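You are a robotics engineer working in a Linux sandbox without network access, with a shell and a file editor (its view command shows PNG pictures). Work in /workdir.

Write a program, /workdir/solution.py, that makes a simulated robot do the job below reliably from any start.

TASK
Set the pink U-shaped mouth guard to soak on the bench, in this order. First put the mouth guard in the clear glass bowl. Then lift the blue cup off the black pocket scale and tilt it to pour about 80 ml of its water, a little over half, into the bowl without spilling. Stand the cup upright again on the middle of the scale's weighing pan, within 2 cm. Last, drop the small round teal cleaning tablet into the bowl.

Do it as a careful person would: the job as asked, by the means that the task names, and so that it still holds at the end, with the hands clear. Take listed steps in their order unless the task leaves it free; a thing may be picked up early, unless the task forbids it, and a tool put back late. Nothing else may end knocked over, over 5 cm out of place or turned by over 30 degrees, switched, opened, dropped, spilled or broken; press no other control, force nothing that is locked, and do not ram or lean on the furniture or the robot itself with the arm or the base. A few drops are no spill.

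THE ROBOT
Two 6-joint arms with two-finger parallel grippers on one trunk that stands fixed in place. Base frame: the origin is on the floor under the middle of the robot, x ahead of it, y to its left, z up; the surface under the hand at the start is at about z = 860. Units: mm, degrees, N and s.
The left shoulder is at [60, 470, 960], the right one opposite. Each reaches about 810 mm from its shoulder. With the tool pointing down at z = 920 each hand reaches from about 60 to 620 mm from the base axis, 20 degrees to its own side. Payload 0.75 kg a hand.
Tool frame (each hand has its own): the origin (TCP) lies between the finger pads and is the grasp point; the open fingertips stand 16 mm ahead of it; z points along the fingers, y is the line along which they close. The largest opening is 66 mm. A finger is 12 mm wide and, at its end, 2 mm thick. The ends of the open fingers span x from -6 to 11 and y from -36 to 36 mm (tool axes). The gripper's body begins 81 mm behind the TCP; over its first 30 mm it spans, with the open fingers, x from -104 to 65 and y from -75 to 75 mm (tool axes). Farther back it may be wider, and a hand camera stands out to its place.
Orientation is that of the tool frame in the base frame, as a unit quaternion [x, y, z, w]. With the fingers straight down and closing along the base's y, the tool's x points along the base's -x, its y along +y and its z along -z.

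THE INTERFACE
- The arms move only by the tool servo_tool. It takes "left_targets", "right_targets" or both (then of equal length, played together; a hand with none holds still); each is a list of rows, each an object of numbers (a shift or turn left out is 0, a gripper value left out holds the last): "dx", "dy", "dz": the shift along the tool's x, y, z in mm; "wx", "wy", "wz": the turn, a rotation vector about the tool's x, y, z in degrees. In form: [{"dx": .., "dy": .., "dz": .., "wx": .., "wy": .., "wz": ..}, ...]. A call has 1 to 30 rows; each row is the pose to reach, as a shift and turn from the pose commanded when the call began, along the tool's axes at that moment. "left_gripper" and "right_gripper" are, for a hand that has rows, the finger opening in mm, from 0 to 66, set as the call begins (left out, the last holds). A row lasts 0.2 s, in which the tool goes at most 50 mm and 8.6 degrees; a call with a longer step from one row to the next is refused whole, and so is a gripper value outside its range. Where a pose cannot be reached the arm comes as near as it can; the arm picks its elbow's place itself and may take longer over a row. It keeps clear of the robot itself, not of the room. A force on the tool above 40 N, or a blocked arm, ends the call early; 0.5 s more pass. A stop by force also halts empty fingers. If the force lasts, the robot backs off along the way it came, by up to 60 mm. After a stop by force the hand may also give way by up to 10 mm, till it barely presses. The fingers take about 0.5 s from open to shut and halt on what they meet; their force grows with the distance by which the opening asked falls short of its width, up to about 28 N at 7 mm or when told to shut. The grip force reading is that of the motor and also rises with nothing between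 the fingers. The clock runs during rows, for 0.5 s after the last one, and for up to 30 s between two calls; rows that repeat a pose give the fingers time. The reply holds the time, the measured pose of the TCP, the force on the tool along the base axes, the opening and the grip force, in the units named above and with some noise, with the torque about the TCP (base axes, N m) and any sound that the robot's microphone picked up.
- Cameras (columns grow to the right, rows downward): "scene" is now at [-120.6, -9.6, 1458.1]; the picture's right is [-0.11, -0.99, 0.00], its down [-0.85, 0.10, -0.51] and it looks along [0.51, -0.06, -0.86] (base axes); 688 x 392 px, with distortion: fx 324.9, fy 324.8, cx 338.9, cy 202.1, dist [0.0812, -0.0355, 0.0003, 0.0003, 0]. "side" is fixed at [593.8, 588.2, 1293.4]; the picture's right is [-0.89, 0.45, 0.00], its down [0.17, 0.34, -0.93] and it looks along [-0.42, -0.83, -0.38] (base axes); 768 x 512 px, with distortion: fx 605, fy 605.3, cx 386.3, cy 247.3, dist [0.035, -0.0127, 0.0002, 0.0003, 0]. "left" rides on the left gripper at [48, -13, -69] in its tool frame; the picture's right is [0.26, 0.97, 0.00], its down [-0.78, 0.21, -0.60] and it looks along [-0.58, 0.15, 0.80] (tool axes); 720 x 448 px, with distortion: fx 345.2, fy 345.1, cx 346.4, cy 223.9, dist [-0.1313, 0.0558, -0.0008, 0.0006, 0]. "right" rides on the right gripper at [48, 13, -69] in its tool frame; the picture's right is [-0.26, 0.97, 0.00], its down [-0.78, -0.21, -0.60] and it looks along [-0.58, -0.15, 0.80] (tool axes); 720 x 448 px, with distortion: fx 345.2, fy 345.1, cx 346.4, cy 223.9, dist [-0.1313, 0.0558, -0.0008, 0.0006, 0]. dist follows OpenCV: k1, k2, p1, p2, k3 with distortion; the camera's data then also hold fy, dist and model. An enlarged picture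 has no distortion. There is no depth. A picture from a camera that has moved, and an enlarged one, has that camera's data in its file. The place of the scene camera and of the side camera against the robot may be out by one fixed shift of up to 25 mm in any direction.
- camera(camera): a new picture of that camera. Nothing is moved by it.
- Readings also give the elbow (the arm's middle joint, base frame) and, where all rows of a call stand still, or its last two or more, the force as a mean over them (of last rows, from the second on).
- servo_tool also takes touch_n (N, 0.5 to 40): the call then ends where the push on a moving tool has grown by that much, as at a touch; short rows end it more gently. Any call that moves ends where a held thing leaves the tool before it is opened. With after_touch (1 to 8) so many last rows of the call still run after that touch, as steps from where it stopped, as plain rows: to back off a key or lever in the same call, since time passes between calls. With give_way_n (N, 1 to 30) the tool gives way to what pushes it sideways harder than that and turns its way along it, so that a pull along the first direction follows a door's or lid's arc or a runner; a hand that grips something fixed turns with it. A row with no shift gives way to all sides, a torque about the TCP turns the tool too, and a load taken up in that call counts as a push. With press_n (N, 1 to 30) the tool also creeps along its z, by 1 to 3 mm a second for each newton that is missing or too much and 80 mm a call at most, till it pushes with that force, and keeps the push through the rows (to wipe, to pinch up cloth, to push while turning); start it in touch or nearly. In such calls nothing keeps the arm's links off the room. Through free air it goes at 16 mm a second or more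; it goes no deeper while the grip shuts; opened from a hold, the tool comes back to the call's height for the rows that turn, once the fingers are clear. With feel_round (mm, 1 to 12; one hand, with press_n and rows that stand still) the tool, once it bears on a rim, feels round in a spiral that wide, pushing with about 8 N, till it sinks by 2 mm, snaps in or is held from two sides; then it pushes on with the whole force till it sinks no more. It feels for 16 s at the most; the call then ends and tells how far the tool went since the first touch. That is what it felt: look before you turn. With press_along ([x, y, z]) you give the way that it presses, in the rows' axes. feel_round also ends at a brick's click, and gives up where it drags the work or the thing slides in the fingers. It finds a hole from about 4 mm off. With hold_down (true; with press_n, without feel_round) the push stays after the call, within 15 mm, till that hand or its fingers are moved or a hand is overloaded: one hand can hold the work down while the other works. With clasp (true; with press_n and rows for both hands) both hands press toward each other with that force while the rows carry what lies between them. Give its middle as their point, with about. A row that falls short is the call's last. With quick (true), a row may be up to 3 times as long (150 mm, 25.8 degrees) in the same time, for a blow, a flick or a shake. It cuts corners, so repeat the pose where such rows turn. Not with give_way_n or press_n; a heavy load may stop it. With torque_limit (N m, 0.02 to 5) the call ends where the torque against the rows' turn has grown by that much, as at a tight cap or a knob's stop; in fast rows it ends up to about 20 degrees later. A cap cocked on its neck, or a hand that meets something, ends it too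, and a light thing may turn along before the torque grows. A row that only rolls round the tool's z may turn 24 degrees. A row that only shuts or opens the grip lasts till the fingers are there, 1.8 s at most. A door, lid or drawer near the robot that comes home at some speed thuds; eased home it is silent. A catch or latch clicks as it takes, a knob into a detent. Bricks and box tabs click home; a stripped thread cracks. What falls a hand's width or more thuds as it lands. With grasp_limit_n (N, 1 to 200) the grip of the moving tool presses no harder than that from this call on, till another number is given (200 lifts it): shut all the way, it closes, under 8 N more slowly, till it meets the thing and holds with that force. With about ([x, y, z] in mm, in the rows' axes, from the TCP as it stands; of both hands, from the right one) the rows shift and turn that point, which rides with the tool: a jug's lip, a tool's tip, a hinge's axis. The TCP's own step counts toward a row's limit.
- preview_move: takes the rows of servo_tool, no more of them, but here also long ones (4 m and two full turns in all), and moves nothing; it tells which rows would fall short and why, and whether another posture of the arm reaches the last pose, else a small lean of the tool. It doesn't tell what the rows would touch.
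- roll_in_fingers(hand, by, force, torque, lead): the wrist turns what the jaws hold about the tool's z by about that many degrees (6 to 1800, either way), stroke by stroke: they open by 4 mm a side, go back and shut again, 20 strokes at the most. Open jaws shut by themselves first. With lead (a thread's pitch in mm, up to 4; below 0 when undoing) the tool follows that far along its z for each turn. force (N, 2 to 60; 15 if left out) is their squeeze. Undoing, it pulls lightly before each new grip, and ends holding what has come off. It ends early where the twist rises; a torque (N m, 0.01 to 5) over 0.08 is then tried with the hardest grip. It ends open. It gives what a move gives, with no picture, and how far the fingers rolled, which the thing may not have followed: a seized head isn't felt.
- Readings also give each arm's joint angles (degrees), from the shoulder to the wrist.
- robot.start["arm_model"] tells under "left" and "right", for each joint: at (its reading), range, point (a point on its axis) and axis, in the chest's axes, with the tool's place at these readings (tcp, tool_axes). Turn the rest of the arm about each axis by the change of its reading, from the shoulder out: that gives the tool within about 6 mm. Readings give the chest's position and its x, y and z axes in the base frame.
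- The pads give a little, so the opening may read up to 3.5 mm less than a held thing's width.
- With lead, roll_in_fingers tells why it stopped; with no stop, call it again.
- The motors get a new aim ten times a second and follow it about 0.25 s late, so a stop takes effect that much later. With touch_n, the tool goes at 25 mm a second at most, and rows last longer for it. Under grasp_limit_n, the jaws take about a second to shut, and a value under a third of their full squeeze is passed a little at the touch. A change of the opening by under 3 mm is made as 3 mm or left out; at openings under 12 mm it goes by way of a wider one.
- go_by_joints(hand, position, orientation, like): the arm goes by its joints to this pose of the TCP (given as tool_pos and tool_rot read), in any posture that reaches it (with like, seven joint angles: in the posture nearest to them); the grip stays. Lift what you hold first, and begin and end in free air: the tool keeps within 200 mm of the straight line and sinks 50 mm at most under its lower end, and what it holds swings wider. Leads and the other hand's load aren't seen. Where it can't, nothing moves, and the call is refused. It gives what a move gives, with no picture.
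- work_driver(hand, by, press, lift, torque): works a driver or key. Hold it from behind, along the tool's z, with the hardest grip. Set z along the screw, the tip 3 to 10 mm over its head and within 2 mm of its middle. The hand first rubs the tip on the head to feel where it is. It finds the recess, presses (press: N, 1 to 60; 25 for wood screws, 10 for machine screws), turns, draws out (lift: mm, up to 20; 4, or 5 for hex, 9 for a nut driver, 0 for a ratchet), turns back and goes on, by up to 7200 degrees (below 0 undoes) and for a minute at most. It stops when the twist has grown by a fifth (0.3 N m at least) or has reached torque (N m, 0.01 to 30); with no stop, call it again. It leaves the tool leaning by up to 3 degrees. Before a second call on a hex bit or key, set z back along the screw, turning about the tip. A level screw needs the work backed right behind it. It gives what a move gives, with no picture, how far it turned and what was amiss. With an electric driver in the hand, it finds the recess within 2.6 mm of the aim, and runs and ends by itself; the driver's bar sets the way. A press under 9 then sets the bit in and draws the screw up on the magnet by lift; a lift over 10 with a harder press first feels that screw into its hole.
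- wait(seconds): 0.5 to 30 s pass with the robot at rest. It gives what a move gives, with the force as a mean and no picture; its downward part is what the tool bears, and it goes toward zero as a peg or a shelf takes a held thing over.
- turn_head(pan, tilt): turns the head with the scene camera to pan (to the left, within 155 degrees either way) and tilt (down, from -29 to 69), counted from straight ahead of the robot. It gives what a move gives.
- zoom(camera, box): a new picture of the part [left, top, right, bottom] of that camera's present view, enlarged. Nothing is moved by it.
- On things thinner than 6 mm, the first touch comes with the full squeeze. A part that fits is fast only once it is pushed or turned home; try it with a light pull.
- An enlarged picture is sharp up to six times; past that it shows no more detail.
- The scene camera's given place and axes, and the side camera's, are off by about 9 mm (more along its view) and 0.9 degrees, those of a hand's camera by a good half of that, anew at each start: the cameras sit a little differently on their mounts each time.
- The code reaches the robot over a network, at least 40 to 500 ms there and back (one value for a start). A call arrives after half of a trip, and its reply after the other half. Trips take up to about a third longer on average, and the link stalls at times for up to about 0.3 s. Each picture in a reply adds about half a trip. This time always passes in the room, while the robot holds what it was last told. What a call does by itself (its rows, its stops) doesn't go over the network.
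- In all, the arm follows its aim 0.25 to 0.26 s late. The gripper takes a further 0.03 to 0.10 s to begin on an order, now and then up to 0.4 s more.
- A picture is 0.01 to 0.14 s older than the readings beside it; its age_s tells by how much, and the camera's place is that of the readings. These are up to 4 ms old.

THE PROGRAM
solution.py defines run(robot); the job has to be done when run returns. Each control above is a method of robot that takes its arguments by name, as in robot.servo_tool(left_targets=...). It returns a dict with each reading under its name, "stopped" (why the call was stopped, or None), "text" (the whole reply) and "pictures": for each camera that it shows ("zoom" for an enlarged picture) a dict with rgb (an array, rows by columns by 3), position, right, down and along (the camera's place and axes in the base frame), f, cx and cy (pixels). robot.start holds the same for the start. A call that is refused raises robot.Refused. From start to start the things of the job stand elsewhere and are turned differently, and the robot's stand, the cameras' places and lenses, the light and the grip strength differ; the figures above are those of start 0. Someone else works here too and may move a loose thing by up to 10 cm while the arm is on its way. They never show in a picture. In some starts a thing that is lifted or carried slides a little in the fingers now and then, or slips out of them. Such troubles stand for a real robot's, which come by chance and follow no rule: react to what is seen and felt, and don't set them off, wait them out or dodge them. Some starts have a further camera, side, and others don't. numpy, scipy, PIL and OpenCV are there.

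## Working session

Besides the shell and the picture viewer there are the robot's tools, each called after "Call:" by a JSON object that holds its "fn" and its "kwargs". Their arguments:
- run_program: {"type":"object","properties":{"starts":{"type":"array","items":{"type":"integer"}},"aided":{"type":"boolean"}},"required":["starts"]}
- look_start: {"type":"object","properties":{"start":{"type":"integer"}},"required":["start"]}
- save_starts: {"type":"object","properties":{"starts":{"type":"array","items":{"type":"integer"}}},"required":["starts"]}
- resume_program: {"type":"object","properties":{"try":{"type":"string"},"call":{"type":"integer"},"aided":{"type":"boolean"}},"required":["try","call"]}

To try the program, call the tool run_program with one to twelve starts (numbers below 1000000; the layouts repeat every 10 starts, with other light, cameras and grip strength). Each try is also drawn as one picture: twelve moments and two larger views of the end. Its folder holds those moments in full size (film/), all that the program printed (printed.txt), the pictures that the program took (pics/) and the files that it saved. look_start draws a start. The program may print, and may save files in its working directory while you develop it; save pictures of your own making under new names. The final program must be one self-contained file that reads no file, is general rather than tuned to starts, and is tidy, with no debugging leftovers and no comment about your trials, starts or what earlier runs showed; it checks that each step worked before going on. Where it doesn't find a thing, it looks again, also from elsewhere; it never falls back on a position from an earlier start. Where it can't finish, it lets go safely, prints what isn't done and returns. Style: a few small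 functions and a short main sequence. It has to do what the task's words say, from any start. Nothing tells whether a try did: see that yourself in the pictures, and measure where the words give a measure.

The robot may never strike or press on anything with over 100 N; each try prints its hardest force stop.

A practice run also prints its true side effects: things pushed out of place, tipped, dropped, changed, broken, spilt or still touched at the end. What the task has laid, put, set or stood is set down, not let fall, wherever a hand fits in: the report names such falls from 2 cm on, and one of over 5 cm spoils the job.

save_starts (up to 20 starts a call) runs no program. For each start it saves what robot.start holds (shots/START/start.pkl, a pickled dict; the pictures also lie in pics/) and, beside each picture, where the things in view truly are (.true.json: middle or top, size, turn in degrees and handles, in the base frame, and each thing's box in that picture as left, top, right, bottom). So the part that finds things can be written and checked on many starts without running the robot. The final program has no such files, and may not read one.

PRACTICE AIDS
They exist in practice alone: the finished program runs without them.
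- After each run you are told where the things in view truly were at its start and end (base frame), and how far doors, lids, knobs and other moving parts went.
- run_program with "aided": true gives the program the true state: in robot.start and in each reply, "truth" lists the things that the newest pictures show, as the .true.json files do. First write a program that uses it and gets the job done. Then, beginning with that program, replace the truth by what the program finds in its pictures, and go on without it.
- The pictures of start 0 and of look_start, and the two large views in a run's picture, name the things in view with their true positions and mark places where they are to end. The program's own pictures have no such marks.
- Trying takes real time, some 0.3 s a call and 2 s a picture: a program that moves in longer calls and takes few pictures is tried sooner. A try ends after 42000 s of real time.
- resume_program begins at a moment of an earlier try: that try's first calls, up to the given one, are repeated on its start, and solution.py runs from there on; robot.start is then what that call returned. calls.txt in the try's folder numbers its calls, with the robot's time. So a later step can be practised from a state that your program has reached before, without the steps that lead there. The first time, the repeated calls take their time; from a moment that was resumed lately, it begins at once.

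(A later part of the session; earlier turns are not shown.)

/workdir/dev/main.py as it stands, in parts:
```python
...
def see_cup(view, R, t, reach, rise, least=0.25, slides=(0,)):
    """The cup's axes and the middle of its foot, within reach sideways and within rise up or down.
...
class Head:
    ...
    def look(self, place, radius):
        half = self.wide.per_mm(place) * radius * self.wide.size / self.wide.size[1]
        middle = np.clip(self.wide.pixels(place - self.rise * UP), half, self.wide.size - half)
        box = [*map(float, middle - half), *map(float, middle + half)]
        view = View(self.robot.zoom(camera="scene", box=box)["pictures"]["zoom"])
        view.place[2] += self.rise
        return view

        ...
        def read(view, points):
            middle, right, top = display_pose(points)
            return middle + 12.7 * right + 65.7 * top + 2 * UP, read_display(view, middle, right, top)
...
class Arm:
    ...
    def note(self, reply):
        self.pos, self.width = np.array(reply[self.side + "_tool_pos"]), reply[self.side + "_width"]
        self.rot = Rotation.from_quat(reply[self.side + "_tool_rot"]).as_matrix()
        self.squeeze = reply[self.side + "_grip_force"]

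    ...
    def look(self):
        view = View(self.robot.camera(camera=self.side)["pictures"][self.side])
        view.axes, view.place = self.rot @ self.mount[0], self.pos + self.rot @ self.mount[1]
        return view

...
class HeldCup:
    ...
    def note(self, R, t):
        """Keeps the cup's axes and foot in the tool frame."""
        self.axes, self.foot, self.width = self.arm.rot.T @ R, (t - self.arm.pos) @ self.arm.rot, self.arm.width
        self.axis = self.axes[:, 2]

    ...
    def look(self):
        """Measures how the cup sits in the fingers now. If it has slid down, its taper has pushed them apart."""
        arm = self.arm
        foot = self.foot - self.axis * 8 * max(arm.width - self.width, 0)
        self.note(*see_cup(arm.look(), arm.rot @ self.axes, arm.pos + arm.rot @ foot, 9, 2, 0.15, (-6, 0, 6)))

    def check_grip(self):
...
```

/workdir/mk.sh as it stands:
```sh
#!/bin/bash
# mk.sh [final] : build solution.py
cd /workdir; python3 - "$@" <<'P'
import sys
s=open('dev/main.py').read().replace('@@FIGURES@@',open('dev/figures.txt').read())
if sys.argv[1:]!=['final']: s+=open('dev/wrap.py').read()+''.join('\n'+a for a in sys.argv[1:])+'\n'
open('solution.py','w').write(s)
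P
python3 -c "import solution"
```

```bash
cd /workdir; python3 - <<'P'
s=open('dev/main.py').read()
a='''        foot = self.foot - self.axis * 8 * max(arm.width - self.width, 0)
        self.note(*see_cup(arm.look(), arm.rot @ self.axes, arm.pos + arm.rot @ foot, 9, 2, 0.15, (-6, 0, 6)))
'''
b='''        slides = np.arange(6, -7 - 10 * max(arm.width - self.width, 0), -3)
        self.note(*see_cup(arm.look(), arm.rot @ self.axes, arm.pos + arm.rot @ self.foot, 9, 2, 0.15, slides))
'''
assert a in s
open('dev/main.py','w').write(s.replace(a,b))
P
./mk.sh; awk 'length>120' dev/main.py; df -h /workdir | tail -1
```

```text
/dev/vda        252G  7.4G   74G  10% /
```

Call:
{"fn": "run_program", "kwargs": {"starts": [750,751,752,753,754,755,756,757,758,759]}}

```text
start 750: the program ran to its end; ended at 201 s after 167 calls; force stops 0; side effects: none; picture: runs/061_start750/film.png
truly, at the start (base frame, mm): mouth guard middle [326.0, -324.0, 865.0], turned 149.0 degrees; glass blending bowl middle [308.0, -86.0, 885.0], turned 104.0 degrees; rinse cup middle [424.0, 125.0, 927.0], turned -95.0 degrees; pocket scale pan top [424.0, 125.0, 879.0], turned -95.0 degrees; cleaning tablet middle [454.0, -318.0, 864.0], turned 163.0 degrees; tare button middle [357.0, 96.0, 879.0], slid to -0.0 (shut 0.0, open 3.0); pocket scale middle [404.0, 126.0, 869.0], turned -95.0 degrees; lipstick cap middle [589.0, 70.0, 910.0], turned -95.0 degrees; lipstick middle [589.0, 70.0, 893.0], turned -95.0 degrees; battery test button middle [541.0, -335.0, 883.0], slid to -0.0 (shut 0.0, open 3.0); bronzer compact lid middle [580.0, -30.0, 872.0], turned to -0.0 degrees (shut 0.0, open 120.0); bronzer compact middle [580.0, -30.0, 864.0], turned -95.0 degrees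; sunday morning lid middle [518.0, -427.0, 884.0], turned to -0.0 degrees (shut 0.0, open 110.0); battery tester middle [575.0, -315.0, 877.0], turned -95.0 degrees; monday morning lid middle [515.0, -453.0, 884.0], turned to -0.0 degrees (shut 0.0, open 110.0); battery contact spring middle [606.0, -292.0, 887.0], slid to -0.0 (shut 0.0, open 3.0)
truly, at the end (base frame, mm): mouth guard middle [316.0, -89.0, 877.0], turned -90.0 degrees; glass blending bowl middle [308.0, -86.0, 885.0], turned 104.0 degrees; rinse cup middle [419.0, 124.0, 927.0], turned -98.0 degrees; pocket scale pan top [423.0, 125.0, 879.0], turned -95.0 degrees; cleaning tablet middle [308.0, -86.0, 869.0], turned 108.0 degrees; tuesday morning lid middle [513.0, -479.0, 884.0], turned to -0.0 degrees (shut 0.0, open 110.0); wednesday morning lid middle [511.0, -505.0, 884.0], turned to -0.0 degrees (shut 0.0, open 110.0); monday morning lid middle [515.0, -453.0, 884.0], turned to -0.0 degrees (shut 0.0, open 110.0); thursday morning lid middle [508.0, -532.0, 884.0], turned to -0.0 degrees (shut 0.0, open 110.0); sunday morning lid middle [518.0, -427.0, 884.0], turned to -0.0 degrees (shut 0.0, open 110.0); friday morning lid middle [506.0, -558.0, 884.0], turned to -0.0 degrees (shut 0.0, open 110.0); distilled water bottle cap middle [621.0, 428.0, 1021.0], turned -95.0 degrees; saturday morning lid middle [504.0, -584.0, 884.0], turned to -0.0 degrees (shut 0.0, open 110.0); morning pill organizer middle [513.0, -506.0, 871.0], turned -95.0 degrees; battery test button middle [541.0, -335.0, 883.0], slid to -0.0 (shut 0.0, open 3.0); distilled water bottle middle [621.0, 428.0, 943.0], turned -95.0 degrees
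truly, parts that move: tare button slides from 0 (shut) to 3 (open) mm: -0 at the start, -0 to -0 on the way, -0 at the end; battery test button slides from 0 (shut) to 3 (open) mm: -0 at the start, -0 to -0 on the way, -0 at the end; bronzer compact lid turns from 0 (shut) to 120 (open) degrees: -0 at the start, -0 to -0 on the way, -0 at the end; sunday morning lid turns from 0 (shut) to 110 (open) degrees: -0 at the start, -0 to -0 on the way, -0 at the end; monday morning lid turns from 0 (shut) to 110 (open) degrees: -0 at the start, -0 to -0 on the way, -0 at the end; battery contact spring slides from 0 (shut) to 3 (open) mm: -0 at the start, -0 to -0 on the way, -0 at the end; tuesday morning lid turns from 0 (shut) to 110 (open) degrees: -0 at the start, -0 to -0 on the way, -0 at the end; wednesday morning lid turns from 0 (shut) to 110 (open) degrees: -0 at the start, -0 to -0 on the way, -0 at the end
Poured 82 g; the cup stands 4 mm off the middle.
Done.

start 751: the program ran to its end; ended at 194 s after 169 calls; force stops 1, the hardest at 40 N; side effects: rinse cup tipped; spilled 149 ml or g; rinse cup was dropped, not set down; something was spilt; picture: runs/061_start751/film.png
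truly, at the start (base frame, mm): mouth guard middle [395.0, -142.0, 865.0], turned 158.0 degrees; glass blending bowl middle [491.0, 72.0, 885.0], turned 76.0 degrees; rinse cup middle [478.0, 217.0, 927.0], turned -94.0 degrees; pocket scale pan top [478.0, 217.0, 879.0], turned -94.0 degrees; cleaning tablet middle [492.0, -259.0, 864.0], turned 76.0 degrees; tare button middle [412.0, 187.0, 879.0], slid to -0.0 (shut 0.0, open 3.0); pocket scale middle [458.0, 218.0, 869.0], turned -94.0 degrees; lipstick cap middle [645.0, 165.0, 910.0], turned -94.0 degrees; lipstick middle [645.0, 165.0, 893.0], turned -94.0 degrees; bronzer compact lid middle [638.0, 65.0, 872.0], turned to -0.0 degrees (shut 0.0, open 120.0); bronzer compact middle [638.0, 65.0, 864.0], turned -94.0 degrees; battery test button middle [605.0, -240.0, 883.0], slid to -0.0 (shut 0.0, open 3.0)
truly, at the end (base frame, mm): mouth guard middle [500.0, 74.0, 870.0], turned 144.0 degrees; glass blending bowl middle [491.0, 72.0, 885.0], turned 76.0 degrees; rinse cup middle [327.0, 221.0, 32.0], turned 123.0 degrees; pocket scale pan top [470.0, 226.0, 879.0], turned -91.0 degrees; cleaning tablet middle [492.0, -259.0, 864.0], turned 76.0 degrees; saturday morning lid middle [572.0, -490.0, 884.0], turned to -0.0 degrees (shut 0.0, open 110.0); friday morning lid middle [574.0, -464.0, 884.0], turned to -0.0 degrees (shut 0.0, open 110.0); thursday morning lid middle [576.0, -438.0, 884.0], turned to -0.0 degrees (shut 0.0, open 110.0); wednesday morning lid middle [577.0, -411.0, 884.0], turned to -0.0 degrees (shut 0.0, open 110.0); tuesday morning lid middle [579.0, -385.0, 884.0], turned to -0.0 degrees (shut 0.0, open 110.0); vitamin tablet middle [570.0, -561.0, 867.0], turned -94.0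 degrees; morning pill organizer middle [580.0, -412.0, 871.0], turned -94.0 degrees; monday morning lid middle [581.0, -359.0, 884.0], turned to -0.0 degrees (shut 0.0, open 110.0); distilled water bottle cap middle [670.0, 524.0, 1021.0], turned -94.0 degrees; vitamin tablet middle [569.0, -589.0, 867.0], turned -94.0 degrees; tare button middle [405.0, 193.0, 879.0], slid to -0.0 (shut 0.0, open 3.0)
truly, parts that move: tare button slides from 0 (shut) to 3 (open) mm: -0 at the start, -0 to -0 on the way, -0 at the end; bronzer compact lid turns from 0 (shut) to 120 (open) degrees: -0 at the start, -0 to -0 on the way, -0 at the end; battery test button slides from 0 (shut) to 3 (open) mm: -0 at the start, -0 to -0 on the way, -0 at the end; saturday morning lid turns from 0 (shut) to 110 (open) degrees: -0 at the start, -0 to -0 on the way, -0 at the end; friday morning lid turns from 0 (shut) to 110 (open) degrees: -0 at the start, -0 to -0 on the way, -0 at the end; thursday morning lid turns from 0 (shut) to 110 (open) degrees: -0 at the start, -0 to -0 on the way, -0 at the end; wednesday morning lid turns from 0 (shut) to 110 (open) degrees: -0 at the start, -0 to -0 on the way, -0 at the end; tuesday morning lid turns from 0 (shut) to 110 (open) degrees: -0 at the start, -0 to -0 on the way, -0 at the end
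Trouble in pouring the water and standing the cup back: the cup has slid down in the fingers.
Trouble in pouring the water and standing the cup back: the left arm was held up.
Trouble in pouring the water and standing the cup back: the cup is not to be seen.
Trouble in pouring the water and standing the cup back: the cup is not to be seen.
Trouble in pouring the water and standing the cup back: the cup is not to be seen.
Trouble in pouring the water and standing the cup back: the cup is not to be seen.
Not done: pouring the water and standing the cup back; keeping the mouth guard in the water; dropping the tablet in the bowl.

start 752: the program ran to its end; ended at 213 s after 167 calls; force stops 0; side effects: none; picture: runs/061_start752/film.png
truly, at the start (base frame, mm): mouth guard middle [246.0, -172.0, 865.0], turned -150.0 degrees; glass blending bowl middle [393.0, -142.0, 885.0], turned 46.0 degrees; rinse cup middle [376.0, 159.0, 927.0], turned -90.0 degrees; pocket scale pan top [376.0, 159.0, 879.0], turned -90.0 degrees; cleaning tablet middle [316.0, -249.0, 864.0], turned -151.0 degrees; tare button middle [312.0, 125.0, 879.0], slid to -0.0 (shut 0.0, open 3.0); pocket scale middle [356.0, 159.0, 869.0], turned -90.0 degrees; lipstick cap middle [546.0, 117.0, 910.0], turned -90.0 degrees; battery test button middle [531.0, -289.0, 883.0], slid to -0.0 (shut 0.0, open 3.0); lipstick middle [546.0, 117.0, 893.0], turned -90.0 degrees; bronzer compact lid middle [546.0, 17.0, 872.0], turned to -0.0 degrees (shut 0.0, open 120.0); bronzer compact middle [546.0, 17.0, 864.0], turned -90.0 degrees; sunday morning lid middle [515.0, -383.0, 884.0], turned to -0.0 degrees (shut 0.0, open 110.0); battery tester middle [564.0, -268.0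, 877.0], turned -90.0 degrees; monday morning lid middle [515.0, -409.0, 884.0], turned to -0.0 degrees (shut 0.0, open 110.0); tuesday morning lid middle [515.0, -436.0, 884.0], turned to -0.0 degrees (shut 0.0, open 110.0)
truly, at the end (base frame, mm): mouth guard middle [393.0, -137.0, 877.0], turned 47.0 degrees; glass blending bowl middle [395.0, -142.0, 885.0], turned 49.0 degrees; rinse cup middle [374.0, 157.0, 927.0], turned -89.0 degrees; pocket scale pan top [376.0, 159.0, 879.0], turned -90.0 degrees; cleaning tablet middle [392.0, -135.0, 869.0], turned 133.0 degrees; distilled water bottle cap middle [549.0, 477.0, 1021.0], turned -90.0 degrees; distilled water bottle middle [549.0, 477.0, 943.0], turned -90.0 degrees; wednesday morning lid middle [515.0, -462.0, 884.0], turned to -0.0 degrees (shut 0.0, open 110.0); thursday morning lid middle [515.0, -489.0, 884.0], turned to -0.0 degrees (shut 0.0, open 110.0); tuesday morning lid middle [515.0, -436.0, 884.0], turned to -0.0 degrees (shut 0.0, open 110.0); friday morning lid middle [514.0, -515.0, 884.0], turned to -0.0 degrees (shut 0.0, open 110.0); monday morning lid middle [515.0, -409.0, 884.0], turned to -0.0 degrees (shut 0.0, open 110.0); saturday morning lid middle [514.0, -541.0, 884.0], turned to -0.0 degrees (shut 0.0, open 110.0); sunday morning lid middle [515.0, -383.0, 884.0], turned to -0.0 degrees (shut 0.0, open 110.0); morning pill organizer middle [517.0, -462.0, 871.0], turned -90.0 degrees; silver ring middle [520.0, 398.0, 867.0], turned -90.0 degrees
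truly, parts that move: tare button slides from 0 (shut) to 3 (open) mm: -0 at the start, -0 to -0 on the way, -0 at the end; battery test button slides from 0 (shut) to 3 (open) mm: -0 at the start, -0 to -0 on the way, -0 at the end; bronzer compact lid turns from 0 (shut) to 120 (open) degrees: -0 at the start, -0 to -0 on the way, -0 at the end; sunday morning lid turns from 0 (shut) to 110 (open) degrees: -0 at the start, -0 to -0 on the way, -0 at the end; monday morning lid turns from 0 (shut) to 110 (open) degrees: -0 at the start, -0 to -0 on the way, -0 at the end; tuesday morning lid turns from 0 (shut) to 110 (open) degrees: -0 at the start, -0 to -0 on the way, -0 at the end; wednesday morning lid turns from 0 (shut) to 110 (open) degrees: -0 at the start, -0 to -0 on the way, -0 at the end; thursday morning lid turns from 0 (shut) to 110 (open) degrees: -0 at the start, -0 to -0 on the way, -0 at the end
Poured 85 g; the cup stands 3 mm off the middle.
Done.

start 753: the program ran to its end; ended at 219 s after 167 calls; force stops 0; side effects: none; picture: runs/061_start753/film.png
truly, at the start (base frame, mm): mouth guard middle [353.0, -203.0, 865.0], turned 67.0 degrees; glass blending bowl middle [356.0, -58.0, 885.0], turned -16.0 degrees; rinse cup middle [373.0, 105.0, 927.0], turned -90.0 degrees; pocket scale pan top [373.0, 105.0, 879.0], turned -90.0 degrees; cleaning tablet middle [325.0, -291.0, 864.0], turned 6.0 degrees; tare button middle [309.0, 71.0, 879.0], slid to -0.0 (shut 0.0, open 3.0); pocket scale middle [353.0, 105.0, 869.0], turned -90.0 degrees; lipstick cap middle [543.0, 66.0, 910.0], turned -90.0 degrees; lipstick middle [543.0, 66.0, 893.0], turned -90.0 degrees; bronzer compact lid middle [543.0, -34.0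, 872.0], turned to -0.0 degrees (shut 0.0, open 120.0); bronzer compact middle [543.0, -34.0, 864.0], turned -90.0 degrees; battery test button middle [531.0, -341.0, 883.0], slid to -0.0 (shut 0.0, open 3.0); battery tester middle [563.0, -319.0, 877.0], turned -90.0 degrees; battery contact spring middle [592.0, -293.0, 887.0], slid to -0.0 (shut 0.0, open 3.0); sunday morning lid middle [516.0, -435.0, 884.0], turned to -0.0 degrees (shut 0.0, open 110.0); aa battery middle [623.0, -192.0, 866.0], turned -90.0 degrees
truly, at the end (base frame, mm): mouth guard middle [363.0, -64.0, 879.0], turned 121.0 degrees; glass blending bowl middle [355.0, -59.0, 885.0], turned -15.0 degrees; rinse cup middle [375.0, 106.0, 927.0], turned -97.0 degrees; pocket scale pan top [373.0, 105.0, 879.0], turned -90.0 degrees; cleaning tablet middle [378.0, -55.0, 869.0], turned -85.0 degrees; distilled water bottle cap middle [542.0, 426.0, 1021.0], turned -90.0 degrees; distilled water bottle middle [542.0, 426.0, 943.0], turned -90.0 degrees; monday morning lid middle [516.0, -462.0, 884.0], turned to -0.0 degrees (shut 0.0, open 110.0); tuesday morning lid middle [516.0, -488.0, 884.0], turned to -0.0 degrees (shut 0.0, open 110.0); sunday morning lid middle [516.0, -435.0, 884.0], turned to -0.0 degrees (shut 0.0, open 110.0); wednesday morning lid middle [516.0, -514.0, 884.0], turned to -0.0 degrees (shut 0.0, open 110.0); thursday morning lid middle [516.0, -541.0, 884.0], turned to -0.0 degrees (shut 0.0, open 110.0); friday morning lid middle [516.0, -567.0, 884.0], turned to -0.0 degrees (shut 0.0, open 110.0); morning pill organizer middle [518.0, -514.0, 871.0], turned -90.0 degrees; saturday morning lid middle [516.0, -594.0, 884.0], turned to -0.0 degrees (shut 0.0,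 open 110.0); press-on nail strip middle [532.0, 536.0, 866.0], turned -90.0 degrees
truly, parts that move: tare button slides from 0 (shut) to 3 (open) mm: -0 at the start, -0 to -0 on the way, -0 at the end; bronzer compact lid turns from 0 (shut) to 120 (open) degrees: -0 at the start, -0 to -0 on the way, -0 at the end; battery test button slides from 0 (shut) to 3 (open) mm: -0 at the start, -0 to -0 on the way, -0 at the end; battery contact spring slides from 0 (shut) to 3 (open) mm: -0 at the start, -0 to -0 on the way, -0 at the end; sunday morning lid turns from 0 (shut) to 110 (open) degrees: -0 at the start, -0 to -0 on the way, -0 at the end; monday morning lid turns from 0 (shut) to 110 (open) degrees: -0 at the start, -0 to -0 on the way, -0 at the end; tuesday morning lid turns from 0 (shut) to 110 (open) degrees: -0 at the start, -0 to -0 on the way, -0 at the end; wednesday morning lid turns from 0 (shut) to 110 (open) degrees: -0 at the start, -0 to -0 on the way, -0 at the end
Poured 87 g; the cup stands 0 mm off the middle.
Done.

start 754: the program ran to its end; ended at 206 s after 171 calls; force stops 0; side effects: none; picture: runs/061_start754/film.png
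truly, at the start (base frame, mm): mouth guard middle [385.0, -194.0, 865.0], turned -48.0 degrees; glass blending bowl middle [456.0, 90.0, 885.0], turned -173.0 degrees; rinse cup middle [419.0, 290.0, 927.0], turned -92.0 degrees; pocket scale pan top [419.0, 290.0, 879.0], turned -92.0 degrees; cleaning tablet middle [399.0, -87.0, 864.0], turned 52.0 degrees; tare button middle [354.0, 258.0, 879.0], slid to -0.0 (shut 0.0, open 3.0); pocket scale middle [399.0, 290.0, 869.0], turned -92.0 degrees; battery test button middle [558.0, -164.0, 883.0], slid to -0.0 (shut 0.0, open 3.0); sunday morning lid middle [539.0, -257.0, 884.0], turned to -0.0 degrees (shut 0.0, open 110.0); lipstick cap middle [587.0, 243.0, 910.0], turned -92.0 degrees; battery tester middle [591.0, -143.0, 877.0], turned -92.0 degrees; monday morning lid middle [538.0, -283.0, 884.0], turned to -0.0 degrees (shut 0.0, open 110.0); lipstick middle [587.0, 243.0, 893.0], turned -92.0 degrees; tuesday morning lid middle [537.0, -309.0, 884.0], turned to -0.0 degrees (shut 0.0, open 110.0); bronzer compact lid middle [583.0, 143.0, 872.0], turned to -0.0 degrees (shut 0.0, open 120.0); bronzer compact middle [583.0, 143.0, 864.0], turned -92.0 degrees
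truly, at the end (base frame, mm): mouth guard middle [440.0, 88.0, 878.0], turned 92.0 degrees; glass blending bowl middle [456.0, 90.0, 885.0], turned -173.0 degrees; rinse cup middle [418.0, 286.0, 927.0], turned -94.0 degrees; pocket scale pan top [419.0, 290.0, 879.0], turned -92.0 degrees; cleaning tablet middle [487.0, 110.0, 874.0], turned -94.0 degrees; pocket scale middle [399.0, 290.0, 869.0], turned -92.0 degrees; tare button middle [354.0, 258.0, 879.0], slid to -0.0 (shut 0.0, open 3.0); distilled water bottle cap middle [602.0, 602.0, 1021.0], turned -92.0 degrees; saturday morning lid middle [532.0, -415.0, 884.0], turned to -0.0 degrees (shut 0.0, open 110.0); friday morning lid middle [534.0, -388.0, 884.0], turned to -0.0 degrees (shut 0.0, open 110.0); vitamin tablet middle [533.0, -486.0, 867.0], turned -92.0 degrees; vitamin tablet middle [532.0, -514.0, 867.0], turned -92.0 degrees; thursday morning lid middle [535.0, -362.0, 884.0], turned to -0.0 degrees (shut 0.0, open 110.0); vitamin tablet middle [531.0, -542.0, 867.0], turned -92.0 degrees; tablet dish middle [546.0, -516.0, 868.0], turned -92.0 degrees; wednesday morning lid middle [536.0, -336.0, 884.0], turned to -0.0 degrees (shut 0.0, open 110.0)
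truly, parts that move: tare button slides from 0 (shut) to 3 (open) mm: -0 at the start, -0 to -0 on the way, -0 at the end; battery test button slides from 0 (shut) to 3 (open) mm: -0 at the start, -0 to -0 on the way, -0 at the end; sunday morning lid turns from 0 (shut) to 110 (open) degrees: -0 at the start, -0 to -0 on the way, -0 at the end; monday morning lid turns from 0 (shut) to 110 (open) degrees: -0 at the start, -0 to -0 on the way, -0 at the end; tuesday morning lid turns from 0 (shut) to 110 (open) degrees: -0 at the start, -0 to -0 on the way, -0 at the end; bronzer compact lid turns from 0 (shut) to 120 (open) degrees: -0 at the start, -0 to -0 on the way, -0 at the end; saturday morning lid turns from 0 (shut) to 110 (open) degrees: -0 at the start, -0 to -0 on the way, -0 at the end; friday morning lid turns from 0 (shut) to 110 (open) degrees: -0 at the start, -0 to -0 on the way, -0 at the end
Poured 83 g; the cup stands 3 mm off the middle.
Done.

start 755: the program ran to its end; ended at 228 s after 167 calls; force stops 0; side effects: none; picture: runs/061_start755/film.png
truly, at the start (base frame, mm): mouth guard middle [341.0, -278.0, 865.0], turned -142.0 degrees; glass blending bowl middle [389.0, -14.0, 885.0], turned -135.0 degrees; rinse cup middle [390.0, 165.0, 927.0], turned -86.0 degrees; pocket scale pan top [390.0, 165.0, 879.0], turned -86.0 degrees; cleaning tablet middle [468.0, -180.0, 864.0], turned -39.0 degrees; tare button middle [329.0, 127.0, 879.0], slid to -0.0 (shut 0.0, open 3.0); pocket scale middle [371.0, 164.0, 869.0], turned -86.0 degrees; lipstick cap middle [563.0, 136.0, 910.0], turned -86.0 degrees; lipstick middle [563.0, 136.0, 893.0], turned -86.0 degrees; bronzer compact lid middle [569.0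, 36.0, 872.0], turned to -0.0 degrees (shut 0.0, open 120.0); bronzer compact middle [569.0, 36.0, 864.0], turned -86.0 degrees; battery test button middle [576.0, -271.0, 883.0], slid to -0.0 (shut 0.0, open 3.0); bangle middle [539.0, 353.0, 867.0], turned -86.0 degrees
truly, at the end (base frame, mm): mouth guard middle [375.0, -26.0, 886.0], turned -48.0 degrees; glass blending bowl middle [389.0, -14.0, 885.0], turned -135.0 degrees; rinse cup middle [390.0, 166.0, 927.0], turned -89.0 degrees; pocket scale pan top [390.0, 165.0, 879.0], turned -86.0 degrees; cleaning tablet middle [393.0, -17.0, 869.0], turned -111.0 degrees; distilled water bottle cap middle [540.0, 495.0, 1021.0], turned -86.0 degrees; distilled water bottle middle [540.0, 495.0, 943.0], turned -86.0 degrees; silver ring middle [517.0, 413.0, 867.0], turned -86.0 degrees; wednesday morning lid middle [571.0, -445.0, 884.0], turned to -0.0 degrees (shut 0.0, open 110.0); thursday morning lid middle [573.0, -471.0, 884.0], turned to -0.0 degrees (shut 0.0, open 110.0); jewelry dish middle [538.0, 375.0, 868.0], turned -86.0 degrees; tuesday morning lid middle [569.0, -418.0, 884.0], turned to -0.0 degrees (shut 0.0, open 110.0); friday morning lid middle [574.0, -497.0, 884.0], turned to -0.0 degrees (shut 0.0, open 110.0); press-on nail strip middle [524.0, 604.0, 866.0], turned -86.0 degrees; monday morning lid middle [568.0, -392.0, 884.0], turned to -0.0 degrees (shut 0.0, open 110.0); saturday morning lid middle [576.0, -524.0, 884.0], turned to -0.0 degrees (shut 0.0, open 110.0)
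truly, parts that move: tare button slides from 0 (shut) to 3 (open) mm: -0 at the start, -0 to -0 on the way, -0 at the end; bronzer compact lid turns from 0 (shut) to 120 (open) degrees: -0 at the start, -0 to -0 on the way, -0 at the end; battery test button slides from 0 (shut) to 3 (open) mm: -0 at the start, -0 to -0 on the way, -0 at the end; wednesday morning lid turns from 0 (shut) to 110 (open) degrees: -0 at the start, -0 to -0 on the way, -0 at the end; thursday morning lid turns from 0 (shut) to 110 (open) degrees: -0 at the start, -0 to -0 on the way, -0 at the end; tuesday morning lid turns from 0 (shut) to 110 (open) degrees: -0 at the start, -0 to -0 on the way, -0 at the end; friday morning lid turns from 0 (shut) to 110 (open) degrees: -0 at the start, -0 to -0 on the way, -0 at the end; monday morning lid turns from 0 (shut) to 110 (open) degrees: -0 at the start, -0 to -0 on the way, -0 at the end
Poured 81 g; the cup stands 2 mm off the middle.
Done.

start 756: the program ran to its end; ended at 233 s after 167 calls; force stops 0; side effects: none; picture: runs/061_start756/film.png
truly, at the start (base frame, mm): mouth guard middle [333.0, -307.0, 865.0], turned -123.0 degrees; glass blending bowl middle [375.0, -131.0, 885.0], turned -86.0 degrees; rinse cup middle [440.0, 82.0, 927.0], turned -96.0 degrees; pocket scale pan top [440.0, 82.0, 879.0], turned -96.0 degrees; cleaning tablet middle [478.0, -225.0, 864.0], turned -27.0 degrees; tare button middle [372.0, 55.0, 879.0], slid to -0.0 (shut 0.0, open 3.0); pocket scale middle [420.0, 84.0, 869.0], turned -96.0 degrees; lipstick cap middle [605.0, 25.0, 910.0], turned -96.0 degrees; battery test button middle [552.0, -378.0, 883.0], slid to -0.0 (shut 0.0, open 3.0); lipstick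 middle [605.0, 25.0, 893.0], turned -96.0 degrees; bronzer compact lid middle [595.0, -74.0, 872.0], turned to -0.0 degrees (shut 0.0, open 120.0); bronzer compact middle [595.0, -74.0, 864.0], turned -96.0 degrees; battery tester middle [586.0, -360.0, 877.0], turned -96.0 degrees; sunday morning lid middle [527.0, -470.0, 884.0], turned to -0.0 degrees (shut 0.0, open 110.0); top middle bench drawer middle [452.0, -120.0, 713.0], slid to 0.0 (shut 0.0, open 359.0); aa battery middle [658.0, -239.0, 866.0], turned -96.0 degrees
truly, at the end (base frame, mm): mouth guard middle [365.0, -142.0, 877.0], turned 158.0 degrees; glass blending bowl middle [375.0, -131.0, 885.0], turned -86.0 degrees; rinse cup middle [440.0, 79.0, 927.0], turned -97.0 degrees; pocket scale pan top [439.0, 82.0, 879.0], turned -96.0 degrees; cleaning tablet middle [389.0, -126.0, 873.0], turned -96.0 degrees; monday morning lid middle [524.0, -496.0, 884.0], turned to -0.0 degrees (shut 0.0, open 110.0); sunday morning lid middle [527.0, -470.0, 884.0], turned to -0.0 degrees (shut 0.0, open 110.0); tuesday morning lid middle [522.0, -522.0, 884.0], turned to -0.0 degrees (shut 0.0, open 110.0); wednesday morning lid middle [519.0, -549.0, 884.0], turned to -0.0 degrees (shut 0.0, open 110.0); thursday morning lid middle [516.0, -575.0, 884.0], turned to -0.0 degrees (shut 0.0, open 110.0); friday morning lid middle [514.0, -601.0, 884.0], turned to -0.0 degrees (shut 0.0, open 110.0); morning pill organizer middle [521.0, -549.0, 871.0], turned -96.0 degrees; distilled water bottle cap middle [641.0, 384.0, 1021.0], turned -96.0 degrees; saturday morning lid middle [511.0, -628.0, 884.0], turned to -0.0 degrees (shut 0.0, open 110.0); battery test button middle [552.0, -378.0, 883.0], slid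 to -0.0 (shut 0.0, open 3.0); distilled water bottle middle [641.0, 384.0, 943.0], turned -96.0 degrees
truly, parts that move: tare button slides from 0 (shut) to 3 (open) mm: -0 at the start, -0 to -0 on the way, -0 at the end; battery test button slides from 0 (shut) to 3 (open) mm: -0 at the start, -0 to -0 on the way, -0 at the end; bronzer compact lid turns from 0 (shut) to 120 (open) degrees: -0 at the start, -0 to -0 on the way, -0 at the end; sunday morning lid turns from 0 (shut) to 110 (open) degrees: -0 at the start, -0 to -0 on the way, -0 at the end; top middle bench drawer slides from 0 (shut) to 359 (open) mm: 0 at the start, 0 to 0 on the way, 0 at the end; monday morning lid turns from 0 (shut) to 110 (open) degrees: -0 at the start, -0 to -0 on the way, -0 at the end; tuesday morning lid turns from 0 (shut) to 110 (open) degrees: -0 at the start, -0 to -0 on the way, -0 at the end; wednesday morning lid turns from 0 (shut) to 110 (open) degrees: -0 at the start, -0 to -0 on the way, -0 at the end
Poured 93 g; the cup stands 3 mm off the middle.
Done.

start 757: the program ran to its end; ended at 211 s after 167 calls; force stops 0; side effects: none; picture: runs/061_start757/film.png
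truly, at the start (base frame, mm): mouth guard middle [314.0, -203.0, 865.0], turned -169.0 degrees; glass blending bowl middle [450.0, -113.0, 885.0], turned 129.0 degrees; rinse cup middle [420.0, 127.0, 927.0], turned -85.0 degrees; pocket scale pan top [420.0, 127.0, 879.0], turned -85.0 degrees; cleaning tablet middle [425.0, -250.0, 864.0], turned 18.0 degrees; tare button middle [358.0, 88.0, 879.0], slid to -0.0 (shut 0.0, open 3.0); pocket scale middle [400.0, 125.0, 869.0], turned -85.0 degrees; lipstick cap middle [592.0, 100.0, 910.0], turned -85.0 degrees; lipstick middle [592.0, 100.0, 893.0], turned -85.0 degrees; bronzer compact lid middle [600.0, 1.0, 872.0], turned to -0.0 degrees (shut 0.0, open 120.0); bronzer compact middle [600.0, 1.0, 864.0], turned -85.0 degrees; battery test button middle [612.0, -306.0, 883.0], slid to -0.0 (shut 0.0, open 3.0); bangle middle [565.0, 317.0, 867.0], turned -85.0 degrees
truly, at the end (base frame, mm): mouth guard middle [440.0, -118.0, 878.0], turned -177.0 degrees; glass blending bowl middle [449.0, -113.0, 885.0], turned 130.0 degrees; rinse cup middle [419.0, 127.0, 927.0], turned -88.0 degrees; pocket scale pan top [420.0, 127.0, 879.0], turned -85.0 degrees; cleaning tablet middle [433.0, -133.0, 869.0], turned -33.0 degrees; distilled water bottle cap middle [564.0, 459.0, 1021.0], turned -85.0 degrees; distilled water bottle middle [564.0, 459.0, 943.0], turned -85.0 degrees; silver ring middle [542.0, 377.0, 867.0], turned -85.0 degrees; press-on nail strip middle [545.0, 568.0, 866.0], turned -85.0 degrees; nail polish cap middle [557.0, 669.0, 913.0], turned -85.0 degrees; gold ring middle [572.0, 380.0, 866.0], turned -85.0 degrees; jewelry dish middle [563.0, 339.0, 868.0], turned -85.0 degrees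; tuesday morning lid middle [608.0, -454.0, 884.0], turned to -0.0 degrees (shut 0.0, open 110.0); monday morning lid middle [606.0, -427.0, 884.0], turned to -0.0 degrees (shut 0.0, open 110.0); wednesday morning lid middle [610.0, -480.0, 884.0], turned to -0.0 degrees (shut 0.0, open 110.0); sunday morning lid middle [604.0, -401.0, 884.0], turned to -0.0 degrees (shut 0.0, open 110.0)
truly, parts that move: tare button slides from 0 (shut) to 3 (open) mm: -0 at the start, -0 to -0 on the way, -0 at the end; bronzer compact lid turns from 0 (shut) to 120 (open) degrees: -0 at the start, -0 to -0 on the way, -0 at the end; battery test button slides from 0 (shut) to 3 (open) mm: -0 at the start, -0 to -0 on the way, -0 at the end; tuesday morning lid turns from 0 (shut) to 110 (open) degrees: -0 at the start, -0 to -0 on the way, -0 at the end; monday morning lid turns from 0 (shut) to 110 (open) degrees: -0 at the start, -0 to -0 on the way, -0 at the end; wednesday morning lid turns from 0 (shut) to 110 (open) degrees: -0 at the start, -0 to -0 on the way, -0 at the end; sunday morning lid turns from 0 (shut) to 110 (open) degrees: -0 at the start, -0 to -0 on the way, -0 at the end; top middle bench drawer slides from 0 (shut) to 359 (open) mm: 0 at the start, 0 to 0 on the way, 0 at the end
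Poured 84 g; the cup stands 1 mm off the middle.
Done.

start 758: the program ran to its end; ended at 316 s after 204 calls; force stops 0; side effects: none; picture: runs/061_start758/film.png
truly, at the start (base frame, mm): mouth guard middle [281.0, -207.0, 865.0], turned 0.0 degrees; glass blending bowl middle [417.0, -36.0, 885.0], turned 127.0 degrees; rinse cup middle [444.0, 135.0, 927.0], turned -96.0 degrees; pocket scale pan top [444.0, 135.0, 879.0], turned -96.0 degrees; cleaning tablet middle [441.0, -192.0, 864.0], turned -107.0 degrees; tare button middle [377.0, 108.0, 879.0], slid to -0.0 (shut 0.0, open 3.0); pocket scale middle [424.0, 137.0, 869.0], turned -96.0 degrees; lipstick cap middle [609.0, 79.0, 910.0], turned -96.0 degrees; lipstick middle [609.0, 79.0, 893.0], turned -96.0 degrees; bronzer compact lid middle [599.0, -21.0, 872.0], turned to -0.0 degrees (shut 0.0, open 120.0); bronzer compact middle [599.0, -21.0, 864.0], turned -96.0 degrees; battery test button middle [557.0, -325.0, 883.0], slid to -0.0 (shut 0.0, open 3.0)
truly, at the end (base frame, mm): mouth guard middle [420.0, -35.0, 877.0], turned -155.0 degrees; glass blending bowl middle [414.0, -39.0, 885.0], turned 126.0 degrees; rinse cup middle [442.0, 137.0, 927.0], turned -139.0 degrees; pocket scale pan top [444.0, 135.0, 879.0], turned -96.0 degrees; cleaning tablet middle [418.0, -41.0, 869.0], turned 173.0 degrees; wednesday morning lid middle [524.0, -496.0, 884.0], turned to -0.0 degrees (shut 0.0, open 110.0); tuesday morning lid middle [527.0, -470.0, 884.0], turned to -0.0 degrees (shut 0.0, open 110.0); thursday morning lid middle [522.0, -522.0, 884.0], turned to -0.0 degrees (shut 0.0, open 110.0); monday morning lid middle [529.0, -443.0, 884.0],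 turned to -0.0 degrees (shut 0.0, open 110.0); friday morning lid middle [519.0, -548.0, 884.0], turned to -0.0 degrees (shut 0.0, open 110.0); sunday morning lid middle [532.0, -417.0, 884.0], turned to -0.0 degrees (shut 0.0, open 110.0); saturday morning lid middle [516.0, -575.0, 884.0], turned to -0.0 degrees (shut 0.0, open 110.0); morning pill organizer middle [527.0, -496.0, 871.0], turned -96.0 degrees; distilled water bottle cap middle [645.0, 437.0, 1021.0], turned -96.0 degrees; vitamin tablet middle [513.0, -646.0, 867.0], turned -96.0 degrees; battery test button middle [557.0, -325.0, 883.0], slid to -0.0 (shut 0.0, open 3.0)
truly, parts that move: tare button slides from 0 (shut) to 3 (open) mm: -0 at the start, -0 to -0 on the way, -0 at the end; bronzer compact lid turns from 0 (shut) to 120 (open) degrees: -0 at the start, -0 to -0 on the way, -0 at the end; battery test button slides from 0 (shut) to 3 (open) mm: -0 at the start, -0 to -0 on the way, -0 at the end; wednesday morning lid turns from 0 (shut) to 110 (open) degrees: -0 at the start, -0 to -0 on the way, -0 at the end; tuesday morning lid turns from 0 (shut) to 110 (open) degrees: -0 at the start, -0 to -0 on the way, -0 at the end; thursday morning lid turns from 0 (shut) to 110 (open) degrees: -0 at the start, -0 to -0 on the way, -0 at the end; monday morning lid turns from 0 (shut) to 110 (open) degrees: -0 at the start, -0 to -0 on the way, -0 at the end; friday morning lid turns from 0 (shut) to 110 (open) degrees: -0 at the start, -0 to -0 on the way, -0 at the end
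Trouble in pouring the water and standing the cup back: the left arm was held up.
Poured 78 g; the cup stands 2 mm off the middle.
Done.

start 759: the program ran to its end; ended at 193 s after 167 calls; force stops 0; side effects: none; picture: runs/061_start759/film.png
truly, at the start (base frame, mm): mouth guard middle [334.0, -33.0, 865.0], turned 71.0 degrees; glass blending bowl middle [516.0, -41.0, 885.0], turned 119.0 degrees; rinse cup middle [398.0, 219.0, 927.0], turned -85.0 degrees; pocket scale pan top [398.0, 219.0, 879.0], turned -85.0 degrees; cleaning tablet middle [399.0, -223.0, 864.0], turned -132.0 degrees; tare button middle [337.0, 180.0, 879.0], slid to -0.0 (shut 0.0, open 3.0); pocket scale middle [378.0, 217.0, 869.0], turned -85.0 degrees; lipstick cap middle [570.0, 193.0, 910.0], turned -85.0 degrees; lipstick middle [570.0, 193.0, 893.0], turned -85.0 degrees; bronzer compact lid middle [578.0, 93.0, 872.0], turned to -0.0 degrees (shut 0.0, open 120.0); bronzer compact middle [578.0, 93.0, 864.0], turned -85.0 degrees; bangle middle [543.0, 409.0, 867.0], turned -85.0 degrees; battery test button middle [591.0, -214.0, 883.0], slid to -0.0 (shut 0.0, open 3.0); jewelry dish middle [541.0, 431.0, 868.0], turned -85.0 degrees; comb middle [640.0, 259.0, 862.0], turned 5.0 degrees; silver ring middle [520.0, 470.0, 867.0], turned -85.0 degrees
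truly, at the end (base frame, mm): mouth guard middle [506.0, -51.0, 876.0], turned 109.0 degrees; glass blending bowl middle [516.0, -41.0, 885.0], turned 119.0 degrees; rinse cup middle [402.0, 219.0, 927.0], turned -90.0 degrees; pocket scale pan top [398.0, 219.0, 879.0], turned -85.0 degrees; cleaning tablet middle [531.0, -35.0, 873.0], turned 140.0 degrees; distilled water bottle cap middle [541.0, 552.0, 1021.0], turned -85.0 degrees; distilled water bottle middle [541.0, 552.0, 943.0], turned -85.0 degrees; silver ring middle [520.0, 470.0, 867.0], turned -85.0 degrees; jewelry dish middle [541.0, 431.0, 868.0], turned -85.0 degrees; gold ring middle [550.0, 472.0, 866.0], turned -85.0 degrees; bangle middle [543.0, 409.0, 867.0], turned -85.0 degrees; pocket scale middle [378.0, 217.0, 869.0], turned -85.0 degrees; friday morning lid middle [594.0, -440.0, 884.0], turned to -0.0 degrees (shut 0.0, open 110.0); saturday morning lid middle [596.0, -466.0, 884.0], turned to -0.0 degrees (shut 0.0, open 110.0); thursday morning lid middle [592.0, -414.0, 884.0], turned to -0.0 degrees (shut 0.0, open 110.0); tare button middle [337.0, 180.0, 879.0], slid to -0.0 (shut 0.0, open 3.0)
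truly, parts that move: tare button slides from 0 (shut) to 3 (open) mm: -0 at the start, -0 to -0 on the way, -0 at the end; bronzer compact lid turns from 0 (shut) to 120 (open) degrees: -0 at the start, -0 to -0 on the way, -0 at the end; battery test button slides from 0 (shut) to 3 (open) mm: -0 at the start, -0 to -0 on the way, -0 at the end; sunday morning lid turns from 0 (shut) to 110 (open) degrees: -0 at the start, -0 to -0 on the way, -0 at the end; friday morning lid turns from 0 (shut) to 110 (open) degrees: -0 at the start, -0 to -0 on the way, -0 at the end; saturday morning lid turns from 0 (shut) to 110 (open) degrees: -0 at the start, -0 to -0 on the way, -0 at the end; thursday morning lid turns from 0 (shut) to 110 (open) degrees: -0 at the start, -0 to -0 on the way, -0 at the end; wednesday morning lid turns from 0 (shut) to 110 (open) degrees: -0 at the start, -0 to -0 on the way, -0 at the end
Poured 77 g; the cup stands 5 mm off the middle.
Done.
```

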